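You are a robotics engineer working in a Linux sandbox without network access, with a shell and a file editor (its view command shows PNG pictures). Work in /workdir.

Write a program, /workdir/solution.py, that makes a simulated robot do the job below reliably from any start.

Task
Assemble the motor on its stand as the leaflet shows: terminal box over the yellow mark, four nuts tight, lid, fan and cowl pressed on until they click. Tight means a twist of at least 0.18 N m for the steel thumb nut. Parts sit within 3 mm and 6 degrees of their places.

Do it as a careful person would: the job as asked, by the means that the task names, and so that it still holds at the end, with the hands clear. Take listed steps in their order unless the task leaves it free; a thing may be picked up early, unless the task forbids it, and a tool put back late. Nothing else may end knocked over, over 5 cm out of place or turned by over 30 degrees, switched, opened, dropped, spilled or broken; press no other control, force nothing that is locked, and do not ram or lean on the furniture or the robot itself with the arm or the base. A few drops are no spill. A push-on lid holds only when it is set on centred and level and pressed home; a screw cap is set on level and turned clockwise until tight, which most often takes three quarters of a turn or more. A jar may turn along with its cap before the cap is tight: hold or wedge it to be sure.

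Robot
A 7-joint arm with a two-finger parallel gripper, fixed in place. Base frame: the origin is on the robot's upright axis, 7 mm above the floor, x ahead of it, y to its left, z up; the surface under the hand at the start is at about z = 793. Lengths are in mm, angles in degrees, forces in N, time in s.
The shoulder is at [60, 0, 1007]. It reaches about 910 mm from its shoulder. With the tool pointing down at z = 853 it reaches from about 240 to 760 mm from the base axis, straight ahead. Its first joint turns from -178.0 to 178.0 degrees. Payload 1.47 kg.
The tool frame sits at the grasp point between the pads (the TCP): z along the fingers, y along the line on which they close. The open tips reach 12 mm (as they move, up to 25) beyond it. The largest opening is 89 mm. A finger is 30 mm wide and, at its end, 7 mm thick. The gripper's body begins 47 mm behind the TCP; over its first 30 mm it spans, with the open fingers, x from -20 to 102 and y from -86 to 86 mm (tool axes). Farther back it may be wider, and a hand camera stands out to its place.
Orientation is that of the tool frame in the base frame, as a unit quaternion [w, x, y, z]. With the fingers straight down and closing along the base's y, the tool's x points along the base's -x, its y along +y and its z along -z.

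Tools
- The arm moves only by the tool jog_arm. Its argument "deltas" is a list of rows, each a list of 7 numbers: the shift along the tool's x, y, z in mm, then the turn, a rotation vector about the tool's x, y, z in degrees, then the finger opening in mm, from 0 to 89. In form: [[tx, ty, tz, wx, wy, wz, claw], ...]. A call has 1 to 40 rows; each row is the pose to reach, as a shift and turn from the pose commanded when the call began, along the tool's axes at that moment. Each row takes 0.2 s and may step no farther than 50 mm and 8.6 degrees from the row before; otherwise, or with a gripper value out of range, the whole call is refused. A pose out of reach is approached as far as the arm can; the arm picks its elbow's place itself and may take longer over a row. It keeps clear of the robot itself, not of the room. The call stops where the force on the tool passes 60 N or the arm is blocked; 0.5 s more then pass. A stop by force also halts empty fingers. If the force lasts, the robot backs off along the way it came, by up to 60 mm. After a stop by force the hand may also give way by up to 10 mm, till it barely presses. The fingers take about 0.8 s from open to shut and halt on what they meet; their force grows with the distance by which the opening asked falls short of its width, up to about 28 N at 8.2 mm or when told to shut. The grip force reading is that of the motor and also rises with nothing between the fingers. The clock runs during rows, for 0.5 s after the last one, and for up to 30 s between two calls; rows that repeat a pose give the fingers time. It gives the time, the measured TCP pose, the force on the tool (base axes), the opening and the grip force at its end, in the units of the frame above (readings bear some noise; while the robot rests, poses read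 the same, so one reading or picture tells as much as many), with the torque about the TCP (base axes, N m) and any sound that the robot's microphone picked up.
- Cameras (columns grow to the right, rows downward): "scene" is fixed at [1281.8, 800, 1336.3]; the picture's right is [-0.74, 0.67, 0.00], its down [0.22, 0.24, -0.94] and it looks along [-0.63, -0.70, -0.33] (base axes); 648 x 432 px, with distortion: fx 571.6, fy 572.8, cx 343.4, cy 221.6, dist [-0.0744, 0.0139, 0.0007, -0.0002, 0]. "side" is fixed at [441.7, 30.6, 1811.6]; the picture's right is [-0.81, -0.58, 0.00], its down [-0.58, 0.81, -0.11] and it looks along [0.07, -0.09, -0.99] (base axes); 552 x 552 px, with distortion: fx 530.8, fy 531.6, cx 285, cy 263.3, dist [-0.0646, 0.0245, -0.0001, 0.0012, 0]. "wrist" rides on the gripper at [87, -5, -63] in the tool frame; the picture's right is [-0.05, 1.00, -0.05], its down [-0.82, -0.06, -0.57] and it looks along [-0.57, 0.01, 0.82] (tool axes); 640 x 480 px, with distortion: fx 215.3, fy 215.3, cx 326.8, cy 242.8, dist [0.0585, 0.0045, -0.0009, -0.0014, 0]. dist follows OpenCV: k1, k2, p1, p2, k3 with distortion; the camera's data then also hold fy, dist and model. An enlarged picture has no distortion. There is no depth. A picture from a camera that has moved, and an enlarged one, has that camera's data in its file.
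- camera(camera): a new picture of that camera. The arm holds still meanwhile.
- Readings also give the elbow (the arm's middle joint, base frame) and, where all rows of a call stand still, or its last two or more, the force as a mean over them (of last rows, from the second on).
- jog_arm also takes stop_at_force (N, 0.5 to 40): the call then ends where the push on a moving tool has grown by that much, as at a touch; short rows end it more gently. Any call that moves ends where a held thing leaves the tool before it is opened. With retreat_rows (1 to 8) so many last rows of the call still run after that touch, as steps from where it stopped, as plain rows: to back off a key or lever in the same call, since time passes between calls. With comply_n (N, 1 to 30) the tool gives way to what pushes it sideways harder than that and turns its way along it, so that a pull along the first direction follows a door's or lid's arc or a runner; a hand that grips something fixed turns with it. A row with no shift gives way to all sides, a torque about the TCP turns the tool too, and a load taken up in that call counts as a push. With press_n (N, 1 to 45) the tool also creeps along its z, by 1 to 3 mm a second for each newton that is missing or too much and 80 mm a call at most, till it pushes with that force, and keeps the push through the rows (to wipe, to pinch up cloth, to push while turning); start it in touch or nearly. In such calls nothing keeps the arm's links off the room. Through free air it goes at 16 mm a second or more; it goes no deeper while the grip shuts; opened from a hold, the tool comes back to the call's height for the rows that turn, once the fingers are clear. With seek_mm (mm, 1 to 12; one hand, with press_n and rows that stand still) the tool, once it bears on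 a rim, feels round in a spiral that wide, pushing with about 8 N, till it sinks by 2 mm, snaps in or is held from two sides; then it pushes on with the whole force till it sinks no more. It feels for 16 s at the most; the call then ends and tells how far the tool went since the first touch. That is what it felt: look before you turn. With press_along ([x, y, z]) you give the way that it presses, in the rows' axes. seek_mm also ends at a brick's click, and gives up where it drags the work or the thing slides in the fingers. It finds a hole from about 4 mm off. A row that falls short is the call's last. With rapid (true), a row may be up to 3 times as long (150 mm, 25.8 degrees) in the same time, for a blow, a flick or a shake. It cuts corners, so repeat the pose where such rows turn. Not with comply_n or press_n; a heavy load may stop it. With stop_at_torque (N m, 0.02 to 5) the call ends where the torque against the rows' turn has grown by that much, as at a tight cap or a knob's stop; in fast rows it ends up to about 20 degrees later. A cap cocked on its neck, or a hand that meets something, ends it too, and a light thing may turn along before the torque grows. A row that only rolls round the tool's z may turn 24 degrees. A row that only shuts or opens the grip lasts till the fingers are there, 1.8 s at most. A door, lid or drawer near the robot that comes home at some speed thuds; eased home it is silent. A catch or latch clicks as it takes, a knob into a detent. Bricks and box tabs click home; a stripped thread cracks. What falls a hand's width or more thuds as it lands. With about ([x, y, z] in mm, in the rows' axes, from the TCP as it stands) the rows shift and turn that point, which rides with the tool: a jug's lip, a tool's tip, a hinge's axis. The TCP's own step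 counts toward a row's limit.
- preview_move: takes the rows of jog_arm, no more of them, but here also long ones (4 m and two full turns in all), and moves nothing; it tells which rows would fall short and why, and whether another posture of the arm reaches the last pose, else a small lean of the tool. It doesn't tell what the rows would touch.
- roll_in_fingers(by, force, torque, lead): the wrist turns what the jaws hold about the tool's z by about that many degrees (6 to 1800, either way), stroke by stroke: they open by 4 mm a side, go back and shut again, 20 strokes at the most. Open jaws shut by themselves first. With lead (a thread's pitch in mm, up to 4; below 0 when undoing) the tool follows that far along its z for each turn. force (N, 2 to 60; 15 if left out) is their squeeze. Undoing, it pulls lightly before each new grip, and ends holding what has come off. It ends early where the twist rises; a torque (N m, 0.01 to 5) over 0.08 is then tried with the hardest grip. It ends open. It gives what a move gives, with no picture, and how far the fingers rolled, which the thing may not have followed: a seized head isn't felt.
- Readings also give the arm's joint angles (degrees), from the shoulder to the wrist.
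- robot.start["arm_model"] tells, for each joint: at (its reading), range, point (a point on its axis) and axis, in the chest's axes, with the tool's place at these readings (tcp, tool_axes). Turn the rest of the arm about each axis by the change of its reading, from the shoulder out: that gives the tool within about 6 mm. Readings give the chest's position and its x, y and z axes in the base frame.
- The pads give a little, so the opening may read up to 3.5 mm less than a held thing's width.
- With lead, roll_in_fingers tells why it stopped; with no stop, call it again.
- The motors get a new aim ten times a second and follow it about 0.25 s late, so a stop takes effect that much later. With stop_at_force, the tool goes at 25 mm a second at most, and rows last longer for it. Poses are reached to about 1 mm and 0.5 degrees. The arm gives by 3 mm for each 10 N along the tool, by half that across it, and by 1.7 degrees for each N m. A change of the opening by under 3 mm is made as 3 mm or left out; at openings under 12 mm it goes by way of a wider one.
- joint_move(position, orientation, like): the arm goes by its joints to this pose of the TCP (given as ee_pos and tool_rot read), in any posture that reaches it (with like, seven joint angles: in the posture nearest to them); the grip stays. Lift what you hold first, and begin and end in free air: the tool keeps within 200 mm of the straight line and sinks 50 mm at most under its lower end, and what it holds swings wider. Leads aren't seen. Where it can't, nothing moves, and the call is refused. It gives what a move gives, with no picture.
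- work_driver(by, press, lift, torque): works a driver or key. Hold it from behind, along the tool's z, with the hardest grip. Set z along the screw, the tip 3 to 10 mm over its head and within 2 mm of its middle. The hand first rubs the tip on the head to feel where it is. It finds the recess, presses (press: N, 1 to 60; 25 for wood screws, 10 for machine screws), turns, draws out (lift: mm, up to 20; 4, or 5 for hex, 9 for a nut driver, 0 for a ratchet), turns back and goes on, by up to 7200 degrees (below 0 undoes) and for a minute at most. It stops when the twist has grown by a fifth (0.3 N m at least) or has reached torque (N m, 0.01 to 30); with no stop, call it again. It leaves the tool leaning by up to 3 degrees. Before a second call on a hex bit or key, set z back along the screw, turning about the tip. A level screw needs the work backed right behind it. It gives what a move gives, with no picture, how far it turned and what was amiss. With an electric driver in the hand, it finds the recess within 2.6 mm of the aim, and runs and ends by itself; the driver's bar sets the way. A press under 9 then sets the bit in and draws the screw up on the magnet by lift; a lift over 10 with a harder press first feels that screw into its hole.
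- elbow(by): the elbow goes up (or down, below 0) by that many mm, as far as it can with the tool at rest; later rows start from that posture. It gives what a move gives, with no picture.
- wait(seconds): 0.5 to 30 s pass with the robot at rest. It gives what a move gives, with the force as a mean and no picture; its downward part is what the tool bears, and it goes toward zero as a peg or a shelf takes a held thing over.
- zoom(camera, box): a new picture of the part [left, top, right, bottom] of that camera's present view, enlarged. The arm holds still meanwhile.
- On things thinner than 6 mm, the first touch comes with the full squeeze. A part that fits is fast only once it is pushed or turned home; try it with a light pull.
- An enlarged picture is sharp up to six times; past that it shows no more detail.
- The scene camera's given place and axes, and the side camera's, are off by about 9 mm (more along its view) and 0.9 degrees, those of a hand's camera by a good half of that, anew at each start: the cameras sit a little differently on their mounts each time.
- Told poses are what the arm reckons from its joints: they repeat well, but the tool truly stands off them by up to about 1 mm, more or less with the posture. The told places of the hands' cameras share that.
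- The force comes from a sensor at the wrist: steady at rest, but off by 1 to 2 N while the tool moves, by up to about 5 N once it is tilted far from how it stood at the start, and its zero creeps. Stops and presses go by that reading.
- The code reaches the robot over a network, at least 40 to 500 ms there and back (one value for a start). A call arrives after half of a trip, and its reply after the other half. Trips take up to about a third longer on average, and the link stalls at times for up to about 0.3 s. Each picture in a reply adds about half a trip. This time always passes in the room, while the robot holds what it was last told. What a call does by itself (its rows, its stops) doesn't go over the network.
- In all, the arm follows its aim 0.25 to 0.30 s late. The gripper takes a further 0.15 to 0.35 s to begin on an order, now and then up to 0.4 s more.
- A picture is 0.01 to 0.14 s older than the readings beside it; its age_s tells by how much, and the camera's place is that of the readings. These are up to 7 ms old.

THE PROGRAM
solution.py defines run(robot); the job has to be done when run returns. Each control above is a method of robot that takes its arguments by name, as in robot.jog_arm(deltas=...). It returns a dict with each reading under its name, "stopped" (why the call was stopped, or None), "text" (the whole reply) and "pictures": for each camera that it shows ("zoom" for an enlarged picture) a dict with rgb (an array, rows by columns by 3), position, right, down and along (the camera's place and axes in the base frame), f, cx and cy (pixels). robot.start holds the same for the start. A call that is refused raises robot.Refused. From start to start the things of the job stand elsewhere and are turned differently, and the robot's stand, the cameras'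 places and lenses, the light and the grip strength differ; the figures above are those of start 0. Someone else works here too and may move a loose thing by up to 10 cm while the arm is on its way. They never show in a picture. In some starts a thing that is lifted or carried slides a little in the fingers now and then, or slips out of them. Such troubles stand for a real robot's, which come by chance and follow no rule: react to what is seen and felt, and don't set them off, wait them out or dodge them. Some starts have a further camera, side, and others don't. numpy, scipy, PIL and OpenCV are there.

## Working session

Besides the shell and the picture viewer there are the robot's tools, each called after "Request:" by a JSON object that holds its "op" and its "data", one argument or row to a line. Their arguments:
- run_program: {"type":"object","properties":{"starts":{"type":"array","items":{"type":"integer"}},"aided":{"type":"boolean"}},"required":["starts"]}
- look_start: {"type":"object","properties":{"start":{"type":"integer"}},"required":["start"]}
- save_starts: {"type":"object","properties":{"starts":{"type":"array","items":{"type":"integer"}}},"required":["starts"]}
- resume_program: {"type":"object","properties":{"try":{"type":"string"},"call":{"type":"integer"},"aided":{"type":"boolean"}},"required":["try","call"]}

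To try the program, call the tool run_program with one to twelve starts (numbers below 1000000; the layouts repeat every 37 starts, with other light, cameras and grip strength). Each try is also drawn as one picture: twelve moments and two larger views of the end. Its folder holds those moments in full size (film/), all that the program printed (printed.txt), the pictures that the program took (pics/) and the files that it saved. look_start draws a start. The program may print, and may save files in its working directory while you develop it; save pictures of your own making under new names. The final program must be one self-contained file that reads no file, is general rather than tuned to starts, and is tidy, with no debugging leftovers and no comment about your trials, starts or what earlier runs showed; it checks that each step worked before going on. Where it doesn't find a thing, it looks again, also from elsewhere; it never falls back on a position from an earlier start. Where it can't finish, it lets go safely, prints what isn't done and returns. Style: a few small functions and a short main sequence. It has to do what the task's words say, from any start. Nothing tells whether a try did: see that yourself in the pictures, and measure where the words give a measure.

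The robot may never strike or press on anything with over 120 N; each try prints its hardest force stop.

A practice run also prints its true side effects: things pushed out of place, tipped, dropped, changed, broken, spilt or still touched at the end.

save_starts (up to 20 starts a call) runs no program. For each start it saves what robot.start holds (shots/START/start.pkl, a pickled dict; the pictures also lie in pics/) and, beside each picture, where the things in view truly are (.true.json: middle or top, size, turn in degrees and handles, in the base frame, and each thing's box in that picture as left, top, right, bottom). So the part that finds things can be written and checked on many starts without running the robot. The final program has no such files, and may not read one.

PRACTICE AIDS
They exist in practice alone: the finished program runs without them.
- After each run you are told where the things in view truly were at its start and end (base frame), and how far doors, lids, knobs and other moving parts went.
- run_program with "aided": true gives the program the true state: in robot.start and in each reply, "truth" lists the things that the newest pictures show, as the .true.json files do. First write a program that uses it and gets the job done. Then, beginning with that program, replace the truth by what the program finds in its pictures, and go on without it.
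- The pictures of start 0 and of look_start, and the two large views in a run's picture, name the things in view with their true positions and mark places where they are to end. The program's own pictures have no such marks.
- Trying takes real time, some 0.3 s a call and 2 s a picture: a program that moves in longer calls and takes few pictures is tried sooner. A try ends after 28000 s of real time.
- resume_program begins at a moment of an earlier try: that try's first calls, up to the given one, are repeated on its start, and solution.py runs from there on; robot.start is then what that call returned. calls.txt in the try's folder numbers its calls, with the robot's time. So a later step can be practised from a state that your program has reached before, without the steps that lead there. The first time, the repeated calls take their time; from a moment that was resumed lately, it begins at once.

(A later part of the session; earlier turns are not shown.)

Request:
{"op": "run_program", "data": {
  "starts": [15,18,19,23,24,28,30,33,34]
}}

```text
start 15: the program ran to its end; ended at 2831 s after 978 calls; force stops 0; side effects: mo nut3 on the floor; picture: runs/046_start15/film.png
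truly, at the start (base frame, mm): ball bearing middle [518.0, 458.0, 811.0], turned 54.0 degrees; ball bearing middle [197.0, 375.0, 811.0], turned 11.0 degrees; stator middle [303.0, 543.0, 847.0], turned 101.0 degrees; rotor middle [346.0, 429.0, 826.0], turned 11.0 degrees; end shield middle [507.0, 226.0, 816.0], turned 42.0 degrees; terminal board middle [481.0, 74.0, 818.0], turned -142.0 degrees; steel thumb nut middle [219.0, 311.0, 815.0], turned -179.0 degrees; steel thumb nut middle [257.0, 263.0, 815.0], turned -68.0 degrees; steel thumb nut middle [72.0, 364.0, 815.0], turned 138.0 degrees; steel thumb nut middle [438.0, 26.0, 815.0], turned 148.0 degrees; terminal box lid middle [679.0, 260.0, 820.0], turned -3.0 degrees; cooling fan middle [275.0, 194.0, 819.0], turned 28.0 degrees; fan cowl middle [574.0, 140.0, 827.0], turned 29.0 degrees; motor stand middle [430.0, 356.0, 879.0], turned -50.0 degrees; leaflet middle [649.0, 555.0, 940.0], turned -34.0 degrees
truly, at the end (base frame, mm): 
TROUBLE step 8 call 280: a part slipped out of the fingers <install put_on insert line_up go follow send>
TROUBLE step 9 call 324: a part slipped out of the fingers <run_nut_on insert line_up go follow send>
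TROUBLE step 9 call 349: the thumb nut has been moved <run_nut_on fetch pick_up take reach_for>
TROUBLE step 9 call 368: the arm did not get through <run_nut_on find locate search inspect look go follow>
TROUBLE step 12 call 587: the arm did not get through <run_nut_on find locate search inspect look go follow>
TROUBLE step 12 call 624: something is in the way of the thumb nut <run_nut_on fetch move_aside pick_up take>
TROUBLE step 12 call 695: the arm did not get through <run_nut_on find locate search inspect look go follow>
TROUBLE step 12 call 764: something is in the way of the thumb nut <run_nut_on fetch move_aside pick_up take>
TROUBLE step 12 call 775: something is in the way of the thumb nut <run_nut_on fetch move_aside pick_up take>
TROUBLE step 12 call 859: the thumb nut cannot be gripped <run_nut_on fetch move_aside>
TROUBLE step 12 call 958: the thumb nut is stuck <run_nut_on fetch pick_up>
TROUBLE step 12 call 977: the thumb nut is stuck <run_nut_on fetch move_aside pick_up>
steps 12 sim 2830 real 3617

start 18: the program ran to its end; ended at 1857 s after 777 calls; force stops 0; side effects: none; picture: runs/046_start18/film.png
truly, at the start (base frame, mm): ball bearing middle [51.0, 642.0, 796.0], turned -162.0 degrees; ball bearing middle [137.0, 350.0, 796.0], turned 57.0 degrees; stator middle [218.0, 564.0, 832.0], turned -166.0 degrees; rotor middle [298.0, 289.0, 810.0], turned 173.0 degrees; end shield middle [426.0, 343.0, 801.0], turned 85.0 degrees; terminal board middle [178.0, 443.0, 802.0], turned 58.0 degrees; steel thumb nut middle [191.0, 693.0, 800.0], turned 163.0 degrees; steel thumb nut middle [246.0, 348.0, 800.0], turned -53.0 degrees; steel thumb nut middle [375.0, 641.0, 800.0], turned -15.0 degrees; steel thumb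 nut middle [418.0, 531.0, 800.0], turned 113.0 degrees; terminal box lid middle [65.0, 460.0, 805.0], turned 9.0 degrees; cooling fan middle [376.0, 171.0, 804.0], turned 9.0 degrees; fan cowl middle [561.0, 407.0, 811.0], turned -81.0 degrees; motor stand middle [324.0, 465.0, 864.0], turned -42.0 degrees
truly, at the end (base frame, mm): ball bearing middle [324.0, 466.0, 847.0], turned 135.0 degrees; ball bearing middle [324.0, 466.0, 912.0], turned 9.0 degrees; stator middle [314.0, 453.0, 880.0], turned -42.0 degrees; rotor middle [324.0, 466.0, 883.0], turned -162.0 degrees; end shield middle [324.0, 465.0, 922.0], turned 48.0 degrees; terminal board middle [290.0, 426.0, 896.0], turned -42.0 degrees; steel thumb nut middle [322.0, 517.0, 934.0], turned -84.0 degrees; steel thumb nut middle [272.0, 463.0, 934.0], turned 149.0 degrees; steel thumb nut middle [327.0, 413.0, 934.0], turned 64.0 degrees; steel thumb nut middle [376.0, 468.0, 934.0], turned -99.0 degrees; terminal box lid middle [289.0, 426.0, 899.0], turned -42.0 degrees; cooling fan middle [324.0, 466.0, 947.0], turned 46.0 degrees; fan cowl middle [324.0, 465.0, 945.0], turned -49.0 degrees; motor stand middle [324.0, 465.0, 864.0], turned -42.0 degrees; leaflet middle [563.0, 641.0, 924.0], turned -43.0 degrees
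TROUBLE step 2 call 62: the ball bearing is not on its seat <install put_on confirm>
steps 16 sim 1856 real 3055

start 19: the program ran to its end; ended at 1746 s after 823 calls; force stops 0; side effects: none; picture: runs/046_start19/film.png
truly, at the start (base frame, mm): ball bearing middle [588.0, 288.0, 811.0], turned 74.0 degrees; ball bearing middle [594.0, 500.0, 811.0], turned 159.0 degrees; stator middle [509.0, 532.0, 846.0], turned -9.0 degrees; rotor middle [773.0, 26.0, 825.0], turned -11.0 degrees; end shield middle [500.0, -4.0, 816.0], turned -163.0 degrees; terminal board middle [450.0, 214.0, 817.0], turned 35.0 degrees; steel thumb nut middle [575.0, 373.0, 814.0], turned -28.0 degrees; steel thumb nut middle [416.0, 110.0, 814.0], turned 11.0 degrees; steel thumb nut middle [692.0, 143.0, 814.0], turned -156.0 degrees; steel thumb nut middle [442.0, 381.0, 814.0], turned 160.0 degrees; terminal box lid middle [457.0, 300.0, 819.0], turned 27.0 degrees; cooling fan middle [370.0, -8.0, 818.0], turned 160.0 degrees; fan cowl middle [642.0, -83.0, 826.0], turned 175.0 degrees; motor stand middle [570.0, 163.0, 878.0], turned -97.0 degrees
truly, at the end (base frame, mm): ball bearing middle [570.0, 163.0, 862.0], turned 38.0 degrees; ball bearing middle [570.0, 163.0, 927.0], turned 106.0 degrees; stator middle [554.0, 165.0, 894.0], turned -97.0 degrees; rotor middle [570.0, 163.0, 897.0], turned 111.0 degrees; end shield middle [571.0, 163.0, 937.0], turned 173.0 degrees; terminal board middle [518.0, 170.0, 911.0], turned -97.0 degrees; steel thumb nut middle [602.0, 122.0, 948.0], turned 62.0 degrees; steel thumb nut middle [529.0, 131.0, 948.0], turned 178.0 degrees; steel thumb nut middle [538.0, 204.0, 948.0], turned 11.0 degrees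; steel thumb nut middle [611.0, 195.0, 948.0], turned -76.0 degrees; terminal box lid middle [518.0, 169.0, 913.0], turned -97.0 degrees; cooling fan middle [570.0, 163.0, 962.0], turned -141.0 degrees; fan cowl middle [571.0, 163.0, 960.0], turned 172.0 degrees; motor stand middle [570.0, 163.0, 878.0], turned -97.0 degrees; leaflet middle [899.0, 137.0, 939.0], turned -93.0 degrees
steps 16 sim 1746 real 3174

start 23: the program ran to its end; ended at 1796 s after 792 calls; force stops 0; side effects: none; picture: runs/046_start23/film.png
truly, at the start (base frame, mm): ball bearing middle [255.0, 345.0, 813.0], turned -127.0 degrees; ball bearing middle [133.0, 483.0, 813.0], turned -83.0 degrees; stator middle [307.0, 564.0, 848.0], turned 11.0 degrees; rotor middle [493.0, 436.0, 827.0], turned 178.0 degrees; end shield middle [511.0, 142.0, 818.0], turned -69.0 degrees; terminal board middle [291.0, 290.0, 819.0], turned -5.0 degrees; steel thumb nut middle [445.0, 532.0, 816.0], turned 19.0 degrees; steel thumb nut middle [358.0, 436.0, 816.0], turned -42.0 degrees; steel thumb nut middle [198.0, 376.0, 816.0], turned -146.0 degrees; steel thumb nut middle [278.0, 203.0, 816.0], turned 8.0 degrees; terminal box lid middle [405.0, 88.0, 821.0], turned -144.0 degrees; cooling fan middle [382.0, 209.0, 820.0], turned -34.0 degrees; fan cowl middle [639.0, 269.0, 828.0], turned -48.0 degrees; motor stand middle [406.0, 346.0, 880.0], turned -43.0 degrees
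truly, at the end (base frame, mm): ball bearing middle [406.0, 347.0, 929.0], turned -98.0 degrees; ball bearing middle [406.0, 346.0, 864.0], turned -114.0 degrees; stator middle [394.0, 335.0, 896.0], turned -44.0 degrees; rotor middle [406.0, 346.0, 899.0], turned -107.0 degrees; end shield middle [406.0, 347.0, 939.0], turned -43.0 degrees; terminal board middle [369.0, 309.0, 913.0], turned -43.0 degrees; steel thumb nut middle [404.0, 398.0, 950.0], turned 120.0 degrees; steel thumb nut middle [407.0, 294.0, 950.0], turned 2.0 degrees; steel thumb nut middle [354.0, 345.0, 950.0], turned -25.0 degrees; steel thumb nut middle [458.0, 348.0, 950.0], turned 150.0 degrees; terminal box lid middle [369.0, 308.0, 915.0], turned -44.0 degrees; cooling fan middle [406.0, 346.0, 964.0], turned -29.0 degrees; fan cowl middle [406.0, 347.0, 962.0], turned -31.0 degrees; motor stand middle [406.0, 346.0, 880.0], turned -43.0 degrees; leaflet middle [622.0, 590.0, 941.0], turned -48.0 degrees
TROUBLE step 6 call 198: the rotor has slipped <install put_on fetch stand_rotor_up put_on insert line_up check_load>
TROUBLE step 6 call 218: a part slipped out of the fingers <install put_on fetch stand_rotor_up put_on insert line_up go follow send>
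TROUBLE step 8 call 331: a part slipped out of the fingers <install put_on insert line_up go follow send>
steps 16 sim 1795 real 2934

start 24: the program ran to its end; ended at 1652 s after 746 calls; force stops 0; side effects: none; picture: runs/046_start24/film.png
truly, at the start (base frame, mm): ball bearing middle [329.0, 299.0, 796.0], turned -14.0 degrees; ball bearing middle [274.0, 603.0, 796.0], turned -26.0 degrees; stator middle [440.0, 607.0, 831.0], turned -136.0 degrees; rotor middle [411.0, 506.0, 810.0], turned 59.0 degrees; end shield middle [430.0, 213.0, 801.0], turned -50.0 degrees; terminal board middle [313.0, 348.0, 802.0], turned -149.0 degrees; steel thumb nut middle [355.0, 333.0, 799.0], turned 99.0 degrees; steel thumb nut middle [328.0, 426.0, 799.0], turned -99.0 degrees; steel thumb nut middle [265.0, 99.0, 799.0], turned 57.0 degrees; steel thumb nut middle [319.0, 676.0, 799.0], turned -101.0 degrees; terminal box lid middle [293.0, 550.0, 804.0], turned 169.0 degrees; cooling fan middle [306.0, 207.0, 803.0], turned -28.0 degrees; fan cowl middle [556.0, 166.0, 811.0], turned 32.0 degrees; motor stand middle [520.0, 358.0, 863.0], turned -146.0 degrees
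truly, at the end (base frame, mm): ball bearing middle [520.0, 357.0, 912.0], turned 34.0 degrees; ball bearing middle [520.0, 357.0, 847.0], turned -71.0 degrees; stator middle [512.0, 371.0, 879.0], turned -149.0 degrees; rotor middle [520.0, 357.0, 882.0], turned -73.0 degrees; end shield middle [521.0, 357.0, 922.0], turned 35.0 degrees; terminal board middle [493.0, 403.0, 896.0], turned -149.0 degrees; steel thumb nut middle [572.0, 348.0, 933.0], turned -141.0 degrees; steel thumb nut middle [530.0, 408.0, 933.0], turned 29.0 degrees; steel thumb nut middle [469.0, 367.0, 933.0], turned -139.0 degrees; steel thumb nut middle [511.0, 306.0, 933.0], turned -16.0 degrees; terminal box lid middle [493.0, 402.0, 898.0], turned -149.0 degrees; cooling fan middle [520.0, 357.0, 947.0], turned -41.0 degrees; fan cowl middle [521.0, 357.0, 945.0], turned 39.0 degrees; motor stand middle [520.0, 357.0, 863.0], turned -145.0 degrees; leaflet middle [761.0, 368.0, 924.0], turned -91.0 degrees
TROUBLE step 7 call 226: a part slipped out of the fingers <install press_home draw_back move follow send>
TROUBLE step 7 call 248: a part slipped out of the fingers <install press_home draw_back move follow send>
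steps 16 sim 1651 real 2812

start 28: the program ran to its end; ended at 1746 s after 876 calls; force stops 0; side effects: none; picture: runs/046_start28/film.png
truly, at the start (base frame, mm): ball bearing middle [414.0, 532.0, 811.0], turned 169.0 degrees; ball bearing middle [322.0, 542.0, 811.0], turned 177.0 degrees; stator middle [562.0, 557.0, 847.0], turned -32.0 degrees; rotor middle [656.0, 274.0, 825.0], turned 76.0 degrees; end shield middle [542.0, 172.0, 816.0], turned -173.0 degrees; terminal board middle [558.0, 445.0, 818.0], turned -147.0 degrees; steel thumb nut middle [322.0, 451.0, 815.0], turned -157.0 degrees; steel thumb nut middle [549.0, 75.0, 815.0], turned -127.0 degrees; steel thumb nut middle [327.0, 332.0, 815.0], turned 107.0 degrees; steel thumb nut middle [410.0, 250.0, 815.0], turned -29.0 degrees; terminal box lid middle [414.0, 102.0, 820.0], turned -39.0 degrees; cooling fan middle [349.0, 129.0, 819.0], turned -132.0 degrees; fan cowl middle [650.0, 151.0, 827.0], turned -142.0 degrees; motor stand middle [512.0, 331.0, 879.0], turned -76.0 degrees
truly, at the end (base frame, mm): ball bearing middle [512.0, 332.0, 927.0], turned 105.0 degrees; ball bearing middle [512.0, 331.0, 862.0], turned 130.0 degrees; stator middle [496.0, 327.0, 895.0], turned -76.0 degrees; rotor middle [512.0, 331.0, 898.0], turned 139.0 degrees; end shield middle [513.0, 332.0, 937.0], turned -165.0 degrees; terminal board middle [462.0, 319.0, 912.0], turned -76.0 degrees; steel thumb nut middle [539.0, 376.0, 949.0], turned -38.0 degrees; steel thumb nut middle [557.0, 305.0, 949.0], turned 15.0 degrees; steel thumb nut middle [486.0, 287.0, 949.0], turned -122.0 degrees; steel thumb nut middle [468.0, 358.0, 949.0], turned 78.0 degrees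; terminal box lid middle [461.0, 318.0, 914.0], turned -76.0 degrees; cooling fan middle [512.0, 331.0, 963.0], turned -120.0 degrees; fan cowl middle [513.0, 332.0, 961.0], turned -105.0 degrees; motor stand middle [512.0, 331.0, 879.0], turned -76.0 degrees; leaflet middle [783.0, 401.0, 940.0], turned -75.0 degrees
steps 16 sim 1745 real 3168

start 30: the program ran to its end; ended at 1891 s after 746 calls; force stops 0; side effects: none; picture: runs/046_start30/film.png
truly, at the start (base frame, mm): ball bearing middle [591.0, -151.0, 807.0], turned -43.0 degrees; ball bearing middle [303.0, -107.0, 807.0], turned -127.0 degrees; stator middle [468.0, -148.0, 842.0], turned 131.0 degrees; rotor middle [462.0, -516.0, 821.0], turned 120.0 degrees; end shield middle [288.0, -405.0, 812.0], turned -155.0 degrees; terminal board middle [286.0, -182.0, 813.0], turned -148.0 degrees; steel thumb nut middle [539.0, 22.0, 810.0], turned -130.0 degrees; steel thumb nut middle [352.0, -60.0, 810.0], turned 63.0 degrees; steel thumb nut middle [530.0, -357.0, 810.0], turned 133.0 degrees; steel thumb nut middle [436.0, -48.0, 810.0], turned 127.0 degrees; terminal box lid middle [220.0, -248.0, 815.0], turned 58.0 degrees; cooling fan middle [170.0, -305.0, 814.0], turned 55.0 degrees; fan cowl middle [398.0, -588.0, 822.0], turned -46.0 degrees
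truly, at the end (base frame, mm): ball bearing middle [394.0, -274.0, 923.0], turned -24.0 degrees; ball bearing middle [393.0, -274.0, 858.0], turned -116.0 degrees; stator middle [378.0, -268.0, 890.0], turned -111.0 degrees; rotor middle [393.0, -274.0, 893.0], turned 138.0 degrees; end shield middle [394.0, -274.0, 933.0], turned -111.0 degrees; terminal board middle [343.0, -255.0, 907.0], turned 69.0 degrees; steel thumb nut middle [441.0, -253.0, 944.0], turned -56.0 degrees; steel thumb nut middle [346.0, -295.0, 944.0], turned 177.0 degrees; steel thumb nut middle [415.0, -321.0, 944.0], turned -108.0 degrees; steel thumb nut middle [372.0, -227.0, 944.0], turned -119.0 degrees; terminal box lid middle [344.0, -255.0, 909.0], turned -111.0 degrees; cooling fan middle [393.0, -274.0, 958.0], turned 69.0 degrees; fan cowl middle [394.0, -274.0, 956.0], turned -7.0 degrees; motor stand middle [393.0, -274.0, 874.0], turned -111.0 degrees; leaflet middle [672.0, -486.0, 935.0], turned -132.0 degrees
TROUBLE step 2 call 48: the fingers missed the ball bearing <install put_on fetch pick_up take>
steps 16 sim 1890 real 3007

start 33: the program ran to its end; ended at 2123 s after 806 calls; force stops 0; side effects: none; picture: runs/046_start33/film.png
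truly, at the start (base frame, mm): ball bearing middle [390.0, 330.0, 814.0], turned 39.0 degrees; ball bearing middle [435.0, 517.0, 814.0], turned 161.0 degrees; stator middle [515.0, 411.0, 849.0], turned -39.0 degrees; rotor middle [444.0, 304.0, 828.0], turned 27.0 degrees; end shield middle [517.0, 70.0, 819.0], turned -38.0 degrees; terminal board middle [726.0, 372.0, 820.0], turned 39.0 degrees; steel thumb nut middle [424.0, 393.0, 817.0], turned 29.0 degrees; steel thumb nut middle [365.0, 47.0, 817.0], turned 12.0 degrees; steel thumb nut middle [699.0, 217.0, 817.0], turned 71.0 degrees; steel thumb nut middle [609.0, 534.0, 817.0], turned 73.0 degrees; terminal box lid middle [424.0, 86.0, 822.0], turned -115.0 degrees; cooling fan middle [652.0, -18.0, 821.0], turned 77.0 degrees; fan cowl middle [433.0, 188.0, 829.0], turned 83.0 degrees; motor stand middle [592.0, 232.0, 881.0], turned -101.0 degrees
truly, at the end (base frame, mm): ball bearing middle [592.0, 232.0, 930.0], turned 1.0 degrees; ball bearing middle [592.0, 232.0, 865.0], turned 92.0 degrees; stator middle [575.0, 234.0, 897.0], turned -100.0 degrees; rotor middle [592.0, 232.0, 900.0], turned -130.0 degrees; end shield middle [592.0, 232.0, 940.0], turned -100.0 degrees; terminal board middle [540.0, 241.0, 914.0], turned -101.0 degrees; steel thumb nut middle [549.0, 202.0, 951.0], turned 154.0 degrees; steel thumb nut middle [563.0, 275.0, 951.0], turned 176.0 degrees; steel thumb nut middle [621.0, 189.0, 951.0], turned -150.0 degrees; steel thumb nut middle [635.0, 261.0, 951.0], turned 136.0 degrees; terminal box lid middle [540.0, 241.0, 916.0], turned -100.0 degrees; cooling fan middle [592.0, 232.0, 965.0], turned 110.0 degrees; fan cowl middle [592.0, 232.0, 963.0], turned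 16.0 degrees; motor stand middle [592.0, 232.0, 881.0], turned -101.0 degrees; leaflet middle [872.0, 134.0, 942.0], turned -101.0 degrees
TROUBLE step 3 call 72: a part slipped out of the fingers <install put_on insert line_up go follow send>
TROUBLE step 8 call 276: a part slipped out of the fingers <install put_on insert line_up go follow send>
steps 16 sim 2122 real 3366

start 34: the program ran to its end; ended at 1654 s after 754 calls; force stops 0; side effects: none; picture: runs/046_start34/film.png
truly, at the start (base frame, mm): ball bearing middle [323.0, 342.0, 813.0], turned -68.0 degrees; ball bearing middle [517.0, 326.0, 813.0], turned -147.0 degrees; stator middle [617.0, 453.0, 848.0], turned 65.0 degrees; rotor middle [732.0, 274.0, 827.0], turned 159.0 degrees; end shield middle [570.0, 40.0, 818.0], turned -48.0 degrees; terminal board middle [490.0, 482.0, 819.0], turned -110.0 degrees; steel thumb nut middle [399.0, 167.0, 816.0], turned -102.0 degrees; steel thumb nut middle [396.0, -119.0, 816.0], turned 171.0 degrees; steel thumb nut middle [424.0, 107.0, 816.0], turned 54.0 degrees; steel thumb nut middle [404.0, 319.0, 816.0], turned -4.0 degrees; terminal box lid middle [355.0, 302.0, 821.0], turned 18.0 degrees; cooling fan middle [458.0, -64.0, 820.0], turned -105.0 degrees; fan cowl middle [660.0, -10.0, 828.0], turned 0.0 degrees; motor stand middle [538.0, 207.0, 880.0], turned -66.0 degrees
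truly, at the end (base frame, mm): ball bearing middle [538.0, 207.0, 929.0], turned -143.0 degrees; ball bearing middle [538.0, 206.0, 864.0], turned -172.0 degrees; stator middle [523.0, 200.0, 896.0], turned -67.0 degrees; rotor middle [538.0, 207.0, 899.0], turned 148.0 degrees; end shield middle [538.0, 207.0, 939.0], turned -66.0 degrees; terminal board middle [490.0, 185.0, 913.0], turned -67.0 degrees; steel thumb nut middle [587.0, 188.0, 950.0], turned -27.0 degrees; steel thumb nut middle [519.0, 158.0, 950.0], turned -13.0 degrees; steel thumb nut middle [490.0, 226.0, 950.0], turned -129.0 degrees; steel thumb nut middle [557.0, 255.0, 950.0], turned 123.0 degrees; terminal box lid middle [489.0, 186.0, 916.0], turned -67.0 degrees; cooling fan middle [538.0, 207.0, 964.0], turned -66.0 degrees; fan cowl middle [538.0, 207.0, 962.0], turned 20.0 degrees; motor stand middle [538.0, 207.0, 880.0], turned -66.0 degrees; leaflet middle [884.0, 248.0, 941.0], turned -73.0 degrees
TROUBLE step 6 call 178: a part slipped out of the fingers <install put_on fetch stand_rotor_up put_on fetch move_aside set_down go follow send>
TROUBLE step 8 call 278: a part slipped out of the fingers <install put_on insert line_up go follow send>
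steps 16 sim 1654 real 2752
```

```bash
cd /workdir && ls && wc -l src/*.py && cat tools/build.sh && cat tools/lg.sh && ls runs | tail -12
```

```text
__pycache__
dev
pics
runs
shots
solution.py
src
src_v0
src_v1
start0
tmp
tools
   83 src/10_geometry.py
  256 src/20_shapes.py
  206 src/30_vision.py
   39 src/35_search.py
  139 src/38_bench.py
  173 src/40_arm.py
   27 src/45_eye.py
  138 src/50_plan.py
   27 src/55_seats.py
  295 src/60_handler.py
  266 src/70_job.py
 1649 total
#!/bin/bash
# usage: build.sh [LAST] [RESUME] [MAXT]
cd /workdir; { for f in src/*.py dev/dbg.py; do cat $f; echo; echo; done; echo "LAST=${1:-99}; RESUME='$2'; MAXT=${3:-8}"; } > solution.py; python3 -m py_compile solution.py
#!/bin/bash
# lg.sh run from to [pattern to drop]
awk -v a=$2 -v b=$3 '{n=substr($1,2)+0; if(n>=a&&n<=b)print}' /workdir/runs/$1/log.txt | grep -v "${4:-bench}" | sed 's/  */ /g; s/\[ /[/g' | cut -c1-${W:-170}
045_start36
045_start7
045_start8
046_start15
046_start18
046_start19
046_start23
046_start24
046_start28
046_start30
046_start33
046_start34
```

```bash
cd /workdir && cat src/10_geometry.py src/20_shapes.py
```

```text
"""Assembles the motor on its stand, in the order of the leaflet.

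Things are found by matching their edges in the wrist camera's pictures. Poses are 4 x 4 matrices in
the base frame; lengths are in mm, angles in degrees, forces in N.
"""
from contextlib import suppress
from dataclasses import dataclass, replace
from functools import lru_cache, partial
from itertools import chain, product

import cv2
import numpy as np
from scipy.spatial.transform import Rotation


class Trouble(Exception):
    """A step did not go as it should."""


# ---------------------------------------------------------------- poses

UP = np.array([0.0, 0.0, 1.0])


def motion(six):
    """The pose for a shift followed by a rotation vector, or a stack of them."""
    six = np.array(six, float)
    pose = np.zeros(six.shape[:-1] + (4, 4))
    pose[..., :3, :3] = Rotation.from_rotvec(six[..., 3:], degrees=True).as_matrix()
    pose[..., :3, 3], pose[..., 3, 3] = six[..., :3], 1
    return pose


def six_of(pose):
    return np.r_[pose[:3, 3], Rotation.from_matrix(pose[:3, :3]).as_rotvec(degrees=True)]


def shift(x=0.0, y=0.0, z=0.0):
    return motion([x, y, z, 0, 0, 0])


def turn(x=0.0, y=0.0, z=0.0):
    return motion([0, 0, 0, x, y, z])


def inverse(pose):
    return np.linalg.inv(pose)


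def carry(pose, points):
    return np.asarray(points, float) @ pose[:3, :3].T + pose[:3, 3]


def about(point, change):
    """The change, made about a point instead of the origin."""
    return shift(*point) @ change @ shift(*-np.asarray(point, float))


def norm(vectors):
    return np.sqrt(np.sum(np.square(vectors), axis=-1))


def unit(vectors):
    return vectors / (norm(vectors)[..., None] + 1e-9)


def wrap(angle, period=360.0):
    return (angle + period / 2) % period - period / 2


def heading(vector):
    return np.degrees(np.arctan2(vector[1], vector[0]))


def angle_between(a, b):
    return np.degrees(np.arctan2(norm(np.cross(a, b)), np.dot(a, b)))


def grid(centre, radius, step):
    """Points of a level disc."""
    ticks = np.arange(-(radius // step), radius // step + 1) * step
    points = np.stack(np.meshgrid(ticks, ticks, [0.0]), -1).reshape(-1, 3)
    return centre + points[norm(points) <= radius]
# ---------------------------------------------------------------- shapes

# An edge is a row: point, tangent, the side it is seen from, rod radius, colour channel, polarity.
# Its tone tells what the inner (left) side has more of; polarity 0 takes either way, channel 3 any colour.
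ANY, LIGHT, DARK, GLOSSY = (0, 0), (0, 1), (0, -1), (3, 0)
RED, NOT_RED, BLUE, NOT_BLUE, YELLOW = (1, 1), (1, -1), (2, 1), (2, -1), (2, -1)
CHANNELS = np.array([[1 / 3, 1 / 3, 1 / 3], [0.5, -0.5, 0], [-0.25, -0.25, 0.5]], np.float32)
STUDS = [(36.8 * a, 36.8 * b) for a, b in ((1, 1), (-1, -1), (-1, 1), (1, -1))]


def ring(radius, z, tone, at=(0, 0), side=0, count=32):
    """A level circle; side 1 is seen on its near half only, side -1 on its far half."""
    angles = (np.arange(count) + 0.3) * 2 * np.pi / count
    return [[at[0] + radius * c, at[1] + radius * s, z, -s, c, 0, side * c, side * s, 0, 0, *tone]
            for c, s in zip(np.cos(angles), np.sin(angles))]


def stroke(start, end, tone, side=0, count=6, rod=0.0):
    start, end = np.array(start, float), np.array(end, float)
    along = unit(end - start)
    return [[*(start + (end - start) * (k + 0.5) / count), *along, *(side * np.cross(along, UP)), rod, *tone]
            for k in range(count)]


def outline(corners, z, tone, side=0, count=6):
    """A level polygon, anticlockwise."""
    return [edge for a, b in zip(corners, [*corners[1:], corners[0]])
            for edge in stroke([*a, z], [*b, z], tone, side, count)]


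def oblong(half_x, half_y, z, tone, at=(0, 0), side=0, count=6):
    corners = [(at[0] + a * half_x, at[1] + b * half_y) for a, b in ((-1, -1), (1, -1), (1, 1), (-1, 1))]
    return outline(corners, z, tone, side, count)


def flanks(radius, low, high, tone, at=(0, 0), count=6):
    """The two outlines of an upright cylinder."""
    ends = [*at, low], [*at, high]
    return stroke(*ends, tone, 0, count, radius) + stroke(*ends[::-1], tone, 0, count, radius)


def knurl(radius, z):
    return [[*edge[:3], *UP, *edge[6:]] for edge in ring(radius, z, ANY, side=1, count=27)]


def block_from_below(half_x, half_y, high):
    return oblong(half_x, half_y, 0, ANY, side=-1) + oblong(half_x, half_y, high, ANY, side=1) + [
        edge for x, y in product((-half_x, half_x), (-half_y, half_y)) for edge in stroke([x, y, 0], [x, y, high], ANY)]


def seen_from(*groups):
    """Shuffled edges, the level ones marked as seen from above (1), from below (-1) or both."""
    edges = [[*edge, way * (edge[5] == 0)] for way, group in groups for edge in group]
    return np.random.default_rng(0).permutation(np.float32(edges).reshape(-1, 13))


def turned(edges, rotation):
    edges = np.array(edges, float)
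    edges[:, :9] = carry(rotation, edges[:, :9].reshape(-1, 3)).reshape(-1, 9)
    return edges.tolist()


# A solid is an upright prism: middle x and y, half sizes, corner radius, lower and upper z.
def block(half_x, half_y, low, high, at=(0, 0)):
    return [*at, half_x, half_y, 0, low, high]


def drum(radius, low, high, at=(0, 0)):
    return [*at, 0, 0, radius, low, high]


def distance_to(solids, points):
    """The signed distance of each point from the nearest of the solids."""
    nearest = np.full(points.shape[:-1], np.inf)
    for x, y, half_x, half_y, radius, low, high in solids:
        dx, dy = np.abs(points[..., 0] - x) - half_x, np.abs(points[..., 1] - y) - half_y
        across = np.hypot(np.maximum(dx, 0), np.maximum(dy, 0)) + np.minimum(np.maximum(dx, dy), 0) - radius
        along = np.maximum(low - points[..., 2], points[..., 2] - high)
        outside = np.hypot(np.maximum(across, 0), np.maximum(along, 0))
        nearest = np.minimum(nearest, outside + np.minimum(np.maximum(across, along), 0))
    return nearest


def skin_of(solids, step=4.0):
    """Points on the tops and sides of the solids."""
    def ticks(low, high):
        return np.linspace(low, high, int(np.ceil((high - low) / step)) + 1)

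    points = []
    for x, y, half_x, half_y, radius, low, high in solids:
        if radius:
            rim = [(radius * np.cos(a), radius * np.sin(a)) for a in ticks(0, 3 * np.pi * radius) / radius / 1.5]
            top = grid(np.zeros(3), radius, step)[:, :2]
        else:
            top = list(product(ticks(-half_x, half_x), ticks(-half_y, half_y)))
            rim = [(a, b) for a, b in top if abs(a) == half_x or abs(b) == half_y]
        points += [(x + a, y + b, high) for a, b in top]
        points += [(x + a, y + b, z) for a, b in rim for z in ticks(low, high)]
    return np.array(points, float)


class Shape:
    """A kind of thing, upright on its origin. It looks the same after a turn by period (0: any turn).

    It is found by its bold edges, which pictures commonly show with that clarity, and once it has tumbled also by
    those under it. The fine ones only serve to place it more exactly.
    """

    def __init__(self, name, period, clarity, solids, bold=(), fine=(), under=(), hollows=(), grain=4.0):
        self.name, self.period, self.clarity, self.solids, self.hollows = name, period, clarity, solids, hollows
        self.bold, self.fine = seen_from((0, bold)), seen_from((0, fine))
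        self.tumbled = seen_from((1, bold), (-1, under)) if under else self.bold
        skin = skin_of(solids, grain)
        self.skin = skin[distance_to(hollows, skin) > 0]
        self.middle = UP * self.skin[:, 2].max() / 2
        self.radius = norm(self.skin - self.middle).max()

    def resting(self, tilt):
        """The pose in which it touches level ground with that tilt, its middle over the origin."""
        pose = tilt @ shift(*-self.middle)
        return shift(z=-carry(pose, self.skin)[:, 2].min()) @ pose


STAND = Shape(
    "stand", 360, 0.6,
    [block(66, 70, 0, 14), block(46, 46, 14, 47), drum(29.5, 47, 51)] + [drum(3, 47, 144, at) for at in STUDS],
    oblong(35.1, 8.1, 14, YELLOW, (0, -58.95), count=10) + oblong(46.1, 46.1, 46.55, BLUE, side=-1, count=12)
    + ring(29.5, 50.8, NOT_BLUE) + ring(25.8, 53, BLUE) + ring(19.1, 56, NOT_BLUE) + ring(6.8, 51.1, DARK, count=16)
    + sum((flanks(2.97, 60, 124, ANY, at, 5) + ring(2.03, 144.1, ANY, at, count=8) for at in STUDS), []))
HOLDER = Shape(
    "rotor holder", 90, 0.62, [block(25, 25, 0, 5), drum(13, 5, 43.3)],
    ring(13, 43.3, ANY) + ring(5.5, 43.1, DARK, count=24) + flanks(13, 8, 40, ANY)
    + oblong(25, 25, 4.5, ANY, side=-1) + oblong(25, 25, 0.5, ANY, side=1),
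    hollows=[drum(5.5, 5, 99)])
LEAFLET = Shape(
    "leaflet", 360, 0.75, [block(210, 155, -9, 0, (0, 155))],
    oblong(32, 34, 0, DARK, (121, 51), count=8) + ring(8, 0, DARK, (-131.5, 90), count=10)
    + ring(8.5, 0, DARK, (-161.5, 68), count=8) + stroke([-73, 31, 0], [-33, 17, 0], DARK)
    + stroke([-33, 17, 0], [-8.5, 41, 0], DARK) + stroke([-32, 92, 0], [-48, 92, 0], DARK, count=3)
    + stroke([-189, 202, 0], [-153, 191.5, 0], DARK) + stroke([-153, 191.5, 0], [-133.5, 213, 0], DARK),
    grain=9.0)
BEARING = Shape(
    "ball bearing", 0, 0.75, [drum(15, 0, 9)],
    ring(12.22, 9, RED, count=40) + ring(8.02, 9, NOT_RED) + ring(6.06, 9, ANY, count=12),
    under=ring(12.22, 0, NOT_RED) + ring(8.02, 0, RED) + ring(15, 0, ANY) + ring(15, 9, ANY))
STATOR = Shape(
    "stator", 360, 0.7,
    [drum(35.4, 0, 76.4), drum(33, 76, 80), block(20, 16, 40, 46, (0, -53)), block(17, 13, 46, 53.5, (0, -53))],
    ring(29.9, 79.8, ANY, count=40) + ring(33, 79.8, ANY, side=-1) + flanks(35.3, 5, 75, ANY)
    + oblong(19.7, 15.7, 45.7, DARK, (0, -53), -1, 10) + oblong(20, 16, 40.8, DARK, (0, -53), 1, 10),
    under=ring(33, 79.8, ANY, side=1) + ring(33, 0, ANY) + ring(29.9, 0, ANY) + oblong(20, 16, 45.7, LIGHT, (0, -53), 1),
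    hollows=[drum(29.9, 62, 99), drum(20, -9, 99)])
BOARD = Shape(
    "terminal board", 180, 0.65, [block(14, 10, 0, 17)] + [drum(1.5, 17, 21.6, (x, 0)) for x in (-8.5, 0, 8.5)],
    oblong(14.05, 10.05, 17, ANY, count=8) + oblong(14, 10, 0, ANY, side=1, count=4)
    + sum((ring(3.05, 18.6, YELLOW, (x, 0), count=14) for x in (-8.5, 0, 8.5)), []),
    under=block_from_below(14, 10, 17)
    + sum((flanks(3, 17.4, 19, YELLOW, (x, 0), 2) + flanks(1.5, 19.5, 21.5, YELLOW, (x, 0), 2)
           + ring(1.5, 21.8, BLUE, (x, 0), 1, 6) for x in (-8.5, 0, 8.5)), []))
LID = Shape(
    "terminal box lid", 360, 0.7, [block(20.2, 16.2, 0, 24.5)],
    outline([(-8.05, -7.05), (8.05, -7.05), (0, 7.1)], 26.2, YELLOW, count=10)
    + oblong(20, 16, 25.4, ANY, side=-1, count=10) + oblong(20.25, 16.25, 0, ANY, side=1, count=8),
    under=block_from_below(20.2, 16.2, 25.4) + oblong(17.5, 13.5, 0, LIGHT, count=10))
ROTOR = Shape(
    "rotor", 0, 0.52, [drum(4.8, 0, 138.5), drum(7, 38, 95), drum(16.5, 44, 88), drum(18.5, 49, 83)],
    flanks(18.55, 49, 83, DARK, count=10) + flanks(4.8, 3, 37, ANY, count=8) + flanks(4.8, 97, 135, ANY, count=8)
    + ring(18.5, 49, DARK, side=1) + ring(18.5, 83, LIGHT, side=1) + ring(16.3, 88, ANY, count=24)
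    + ring(4, 138.4, ANY, count=10),
    fine=ring(4, 0.1, ANY, count=20) + ring(4, 138.4, ANY, count=20))
SHIELD = Shape(
    "end shield", 90, 0.52,
    [drum(33, 0, 17.2), drum(31, 17, 18.8)] + [drum(9, 6.5, 12.7, (k * x, k * y)) for x, y in STUDS for k in (0.75, 1)],
    ring(5.95, 18.75, NOT_BLUE, side=1, count=16) + ring(33, 17.15, BLUE, side=-1, count=40)
    + sum((ring(3.73, 12.7, ANY, at, count=10) + ring(8.95, 12.7, BLUE, at, -1, 14)
           + ring(8.95, 6.55, BLUE, at, 1, 14) for at in STUDS), []),
    under=ring(15.3, 2.5, LIGHT) + ring(19.2, 0, DARK) + ring(25.8, 2.3, LIGHT) + ring(29.7, 4.6, DARK)
    + sum((ring(3.73, 6.5, ANY, at, count=10) + ring(8.95, 6.55, NOT_BLUE, at, -1, 14)
           + ring(8.95, 12.7, NOT_BLUE, at, 1, 14) for at in STUDS), []),
    hollows=[drum(31, -9, 5)])
NUT = Shape(
    "thumb nut", 0, 0.65, [drum(7, 0, 5), drum(11.7, 5, 15.3)],
    ring(3.3, 16, DARK) + ring(11.2, 15.8, ANY) + ring(11.7, 5.3, ANY, side=1, count=20),
    under=ring(3.3, 1.1, LIGHT, count=20) + ring(4.4, 0, ANY, count=20) + ring(6.9, 0, ANY) + ring(11.2, 5.1, ANY)
    + ring(11.7, 15.5, ANY, side=1, count=20) + ring(7, 0, ANY, side=1, count=14) + flanks(7, 0.5, 4.5, ANY, count=3)
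    + flanks(11.8, 6, 15, ANY, count=4) + knurl(11.7, 8.5) + knurl(11.7, 12.5),
    hollows=[drum(4.4, -9, 1.5)])
# In the shade of the hand, a nut's bore may be lighter than its top.
IN_HAND = {NUT: Shape(NUT.name, 0, NUT.clarity, NUT.solids,
                      ring(3.3, 16, ANY) + ring(11.2, 15.8, ANY) + ring(11.7, 5.3, ANY, side=1, count=20))}
FAN = Shape(
    "cooling fan", 45, 0.55,
    [drum(29, 0, 2), drum(9, 2, 23.4), block(28.5, 0.8, 2, 10.3), block(0.8, 28.5, 2, 10.3)],
    ring(9.03, 23, ANY, side=-1) + ring(8.3, 24, ANY, side=1) + ring(29.05, 1.9, ANY)
    + flanks(9.05, 12, 22, ANY, count=3)
    + sum((turned(stroke([11, y, 10.35], [28, y, 10.35], ANY, count=3), turn(z=angle))
           for angle in range(0, 360, 45) for y in (-0.82, 0.82)), []),
    under=ring(29.05, 0, ANY) + ring(5, 0, ANY, count=16))
COWL = Shape(
    "fan cowl", 0, 0.62, [drum(35.4, 0, 38)],
    ring(35.47, 37.9, GLOSSY, side=-1, count=48) + ring(35.4, 0, BLUE, side=1) + flanks(35.45, 3, 36, BLUE)
    + ring(28.97, 39.4, GLOSSY, side=1) + ring(23.6, 39.4, GLOSSY, side=-1) + ring(20.45, 39.4, GLOSSY, side=1)
    + ring(15.07, 39.4, GLOSSY, side=-1, count=20),
    under=ring(35.4, 0, NOT_BLUE, side=-1) + ring(35.4, 37.5, NOT_BLUE, side=1) + ring(34, 0, LIGHT, side=1)
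    + sum((ring(radius, 37.4, GLOSSY, count=24) for radius in (29.1, 23.5, 20.5, 15)), []),
    hollows=[drum(32.5, -9, 37.3)])


# How far a thing may be from where it is thought to be: along and about x, y and z.
ON_TABLE, ANYHOW, FIRM = (4, 4, 0.2, 0, 0, 6), (5, 5, 5, 6, 6, 6), (1, 1, 0, 0, 0, 0.3)


@dataclass(eq=False)
class Thing:
    shape: Shape
    pose: np.ndarray
    play: tuple = ON_TABLE
    score: float = 0.0

    @property
    def middle(self):
        return carry(self.pose, self.shape.middle)

    @property
    def edges(self):
        return self.shape.bold if self.pose[2, 2] > 0.8 else self.shape.tumbled

    @property
    def clarity(self):
        return self.shape.clarity * (1 if self.edges is self.shape.bold else 0.84)

    @property
    def skin(self):
        return carry(self.pose, self.shape.skin)

    def distance_to(self, points):
        local = carry(inverse(self.pose), points)
        return np.maximum(distance_to(self.shape.solids, local), -distance_to(self.shape.hollows, local))


def tip_reach(opening):
    """How far the finger tips stand beyond the TCP: they swing on 55 mm links."""
    return np.sqrt(55 ** 2 - (opening / 2 - 9) ** 2) - 30


@lru_cache
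def hand(opening):
    """The fingers, their links, the body, the camera and the wrist, in the tool frame."""
    tip, inner = tip_reach(opening), opening / 2
    finger = [(15.5, 7, 14, 0), (15.5, 14, 41, 14), (15.5, 18, 52, 40), (13, 25, 58, 50), (13, 32, 72, 57),
              (7, 53 - 0.11 * opening, 110, 66)]
    fingers = [block(half_x, thick / 2, tip - back, tip - front, (0, side * (inner + thick / 2)))
               for half_x, thick, back, front in finger for side in (-1, 1)]
    body = [block(23, 51, -80, -47), block(38, 51, -150, -80), block(27, 16, -128, -68, (-28, 0)),
            block(42, 20, -130, -50, (70, 0)), drum(48, -295, -150)]
    return Shape("hand", 360, 1, fingers + body, grain=25.0)
```

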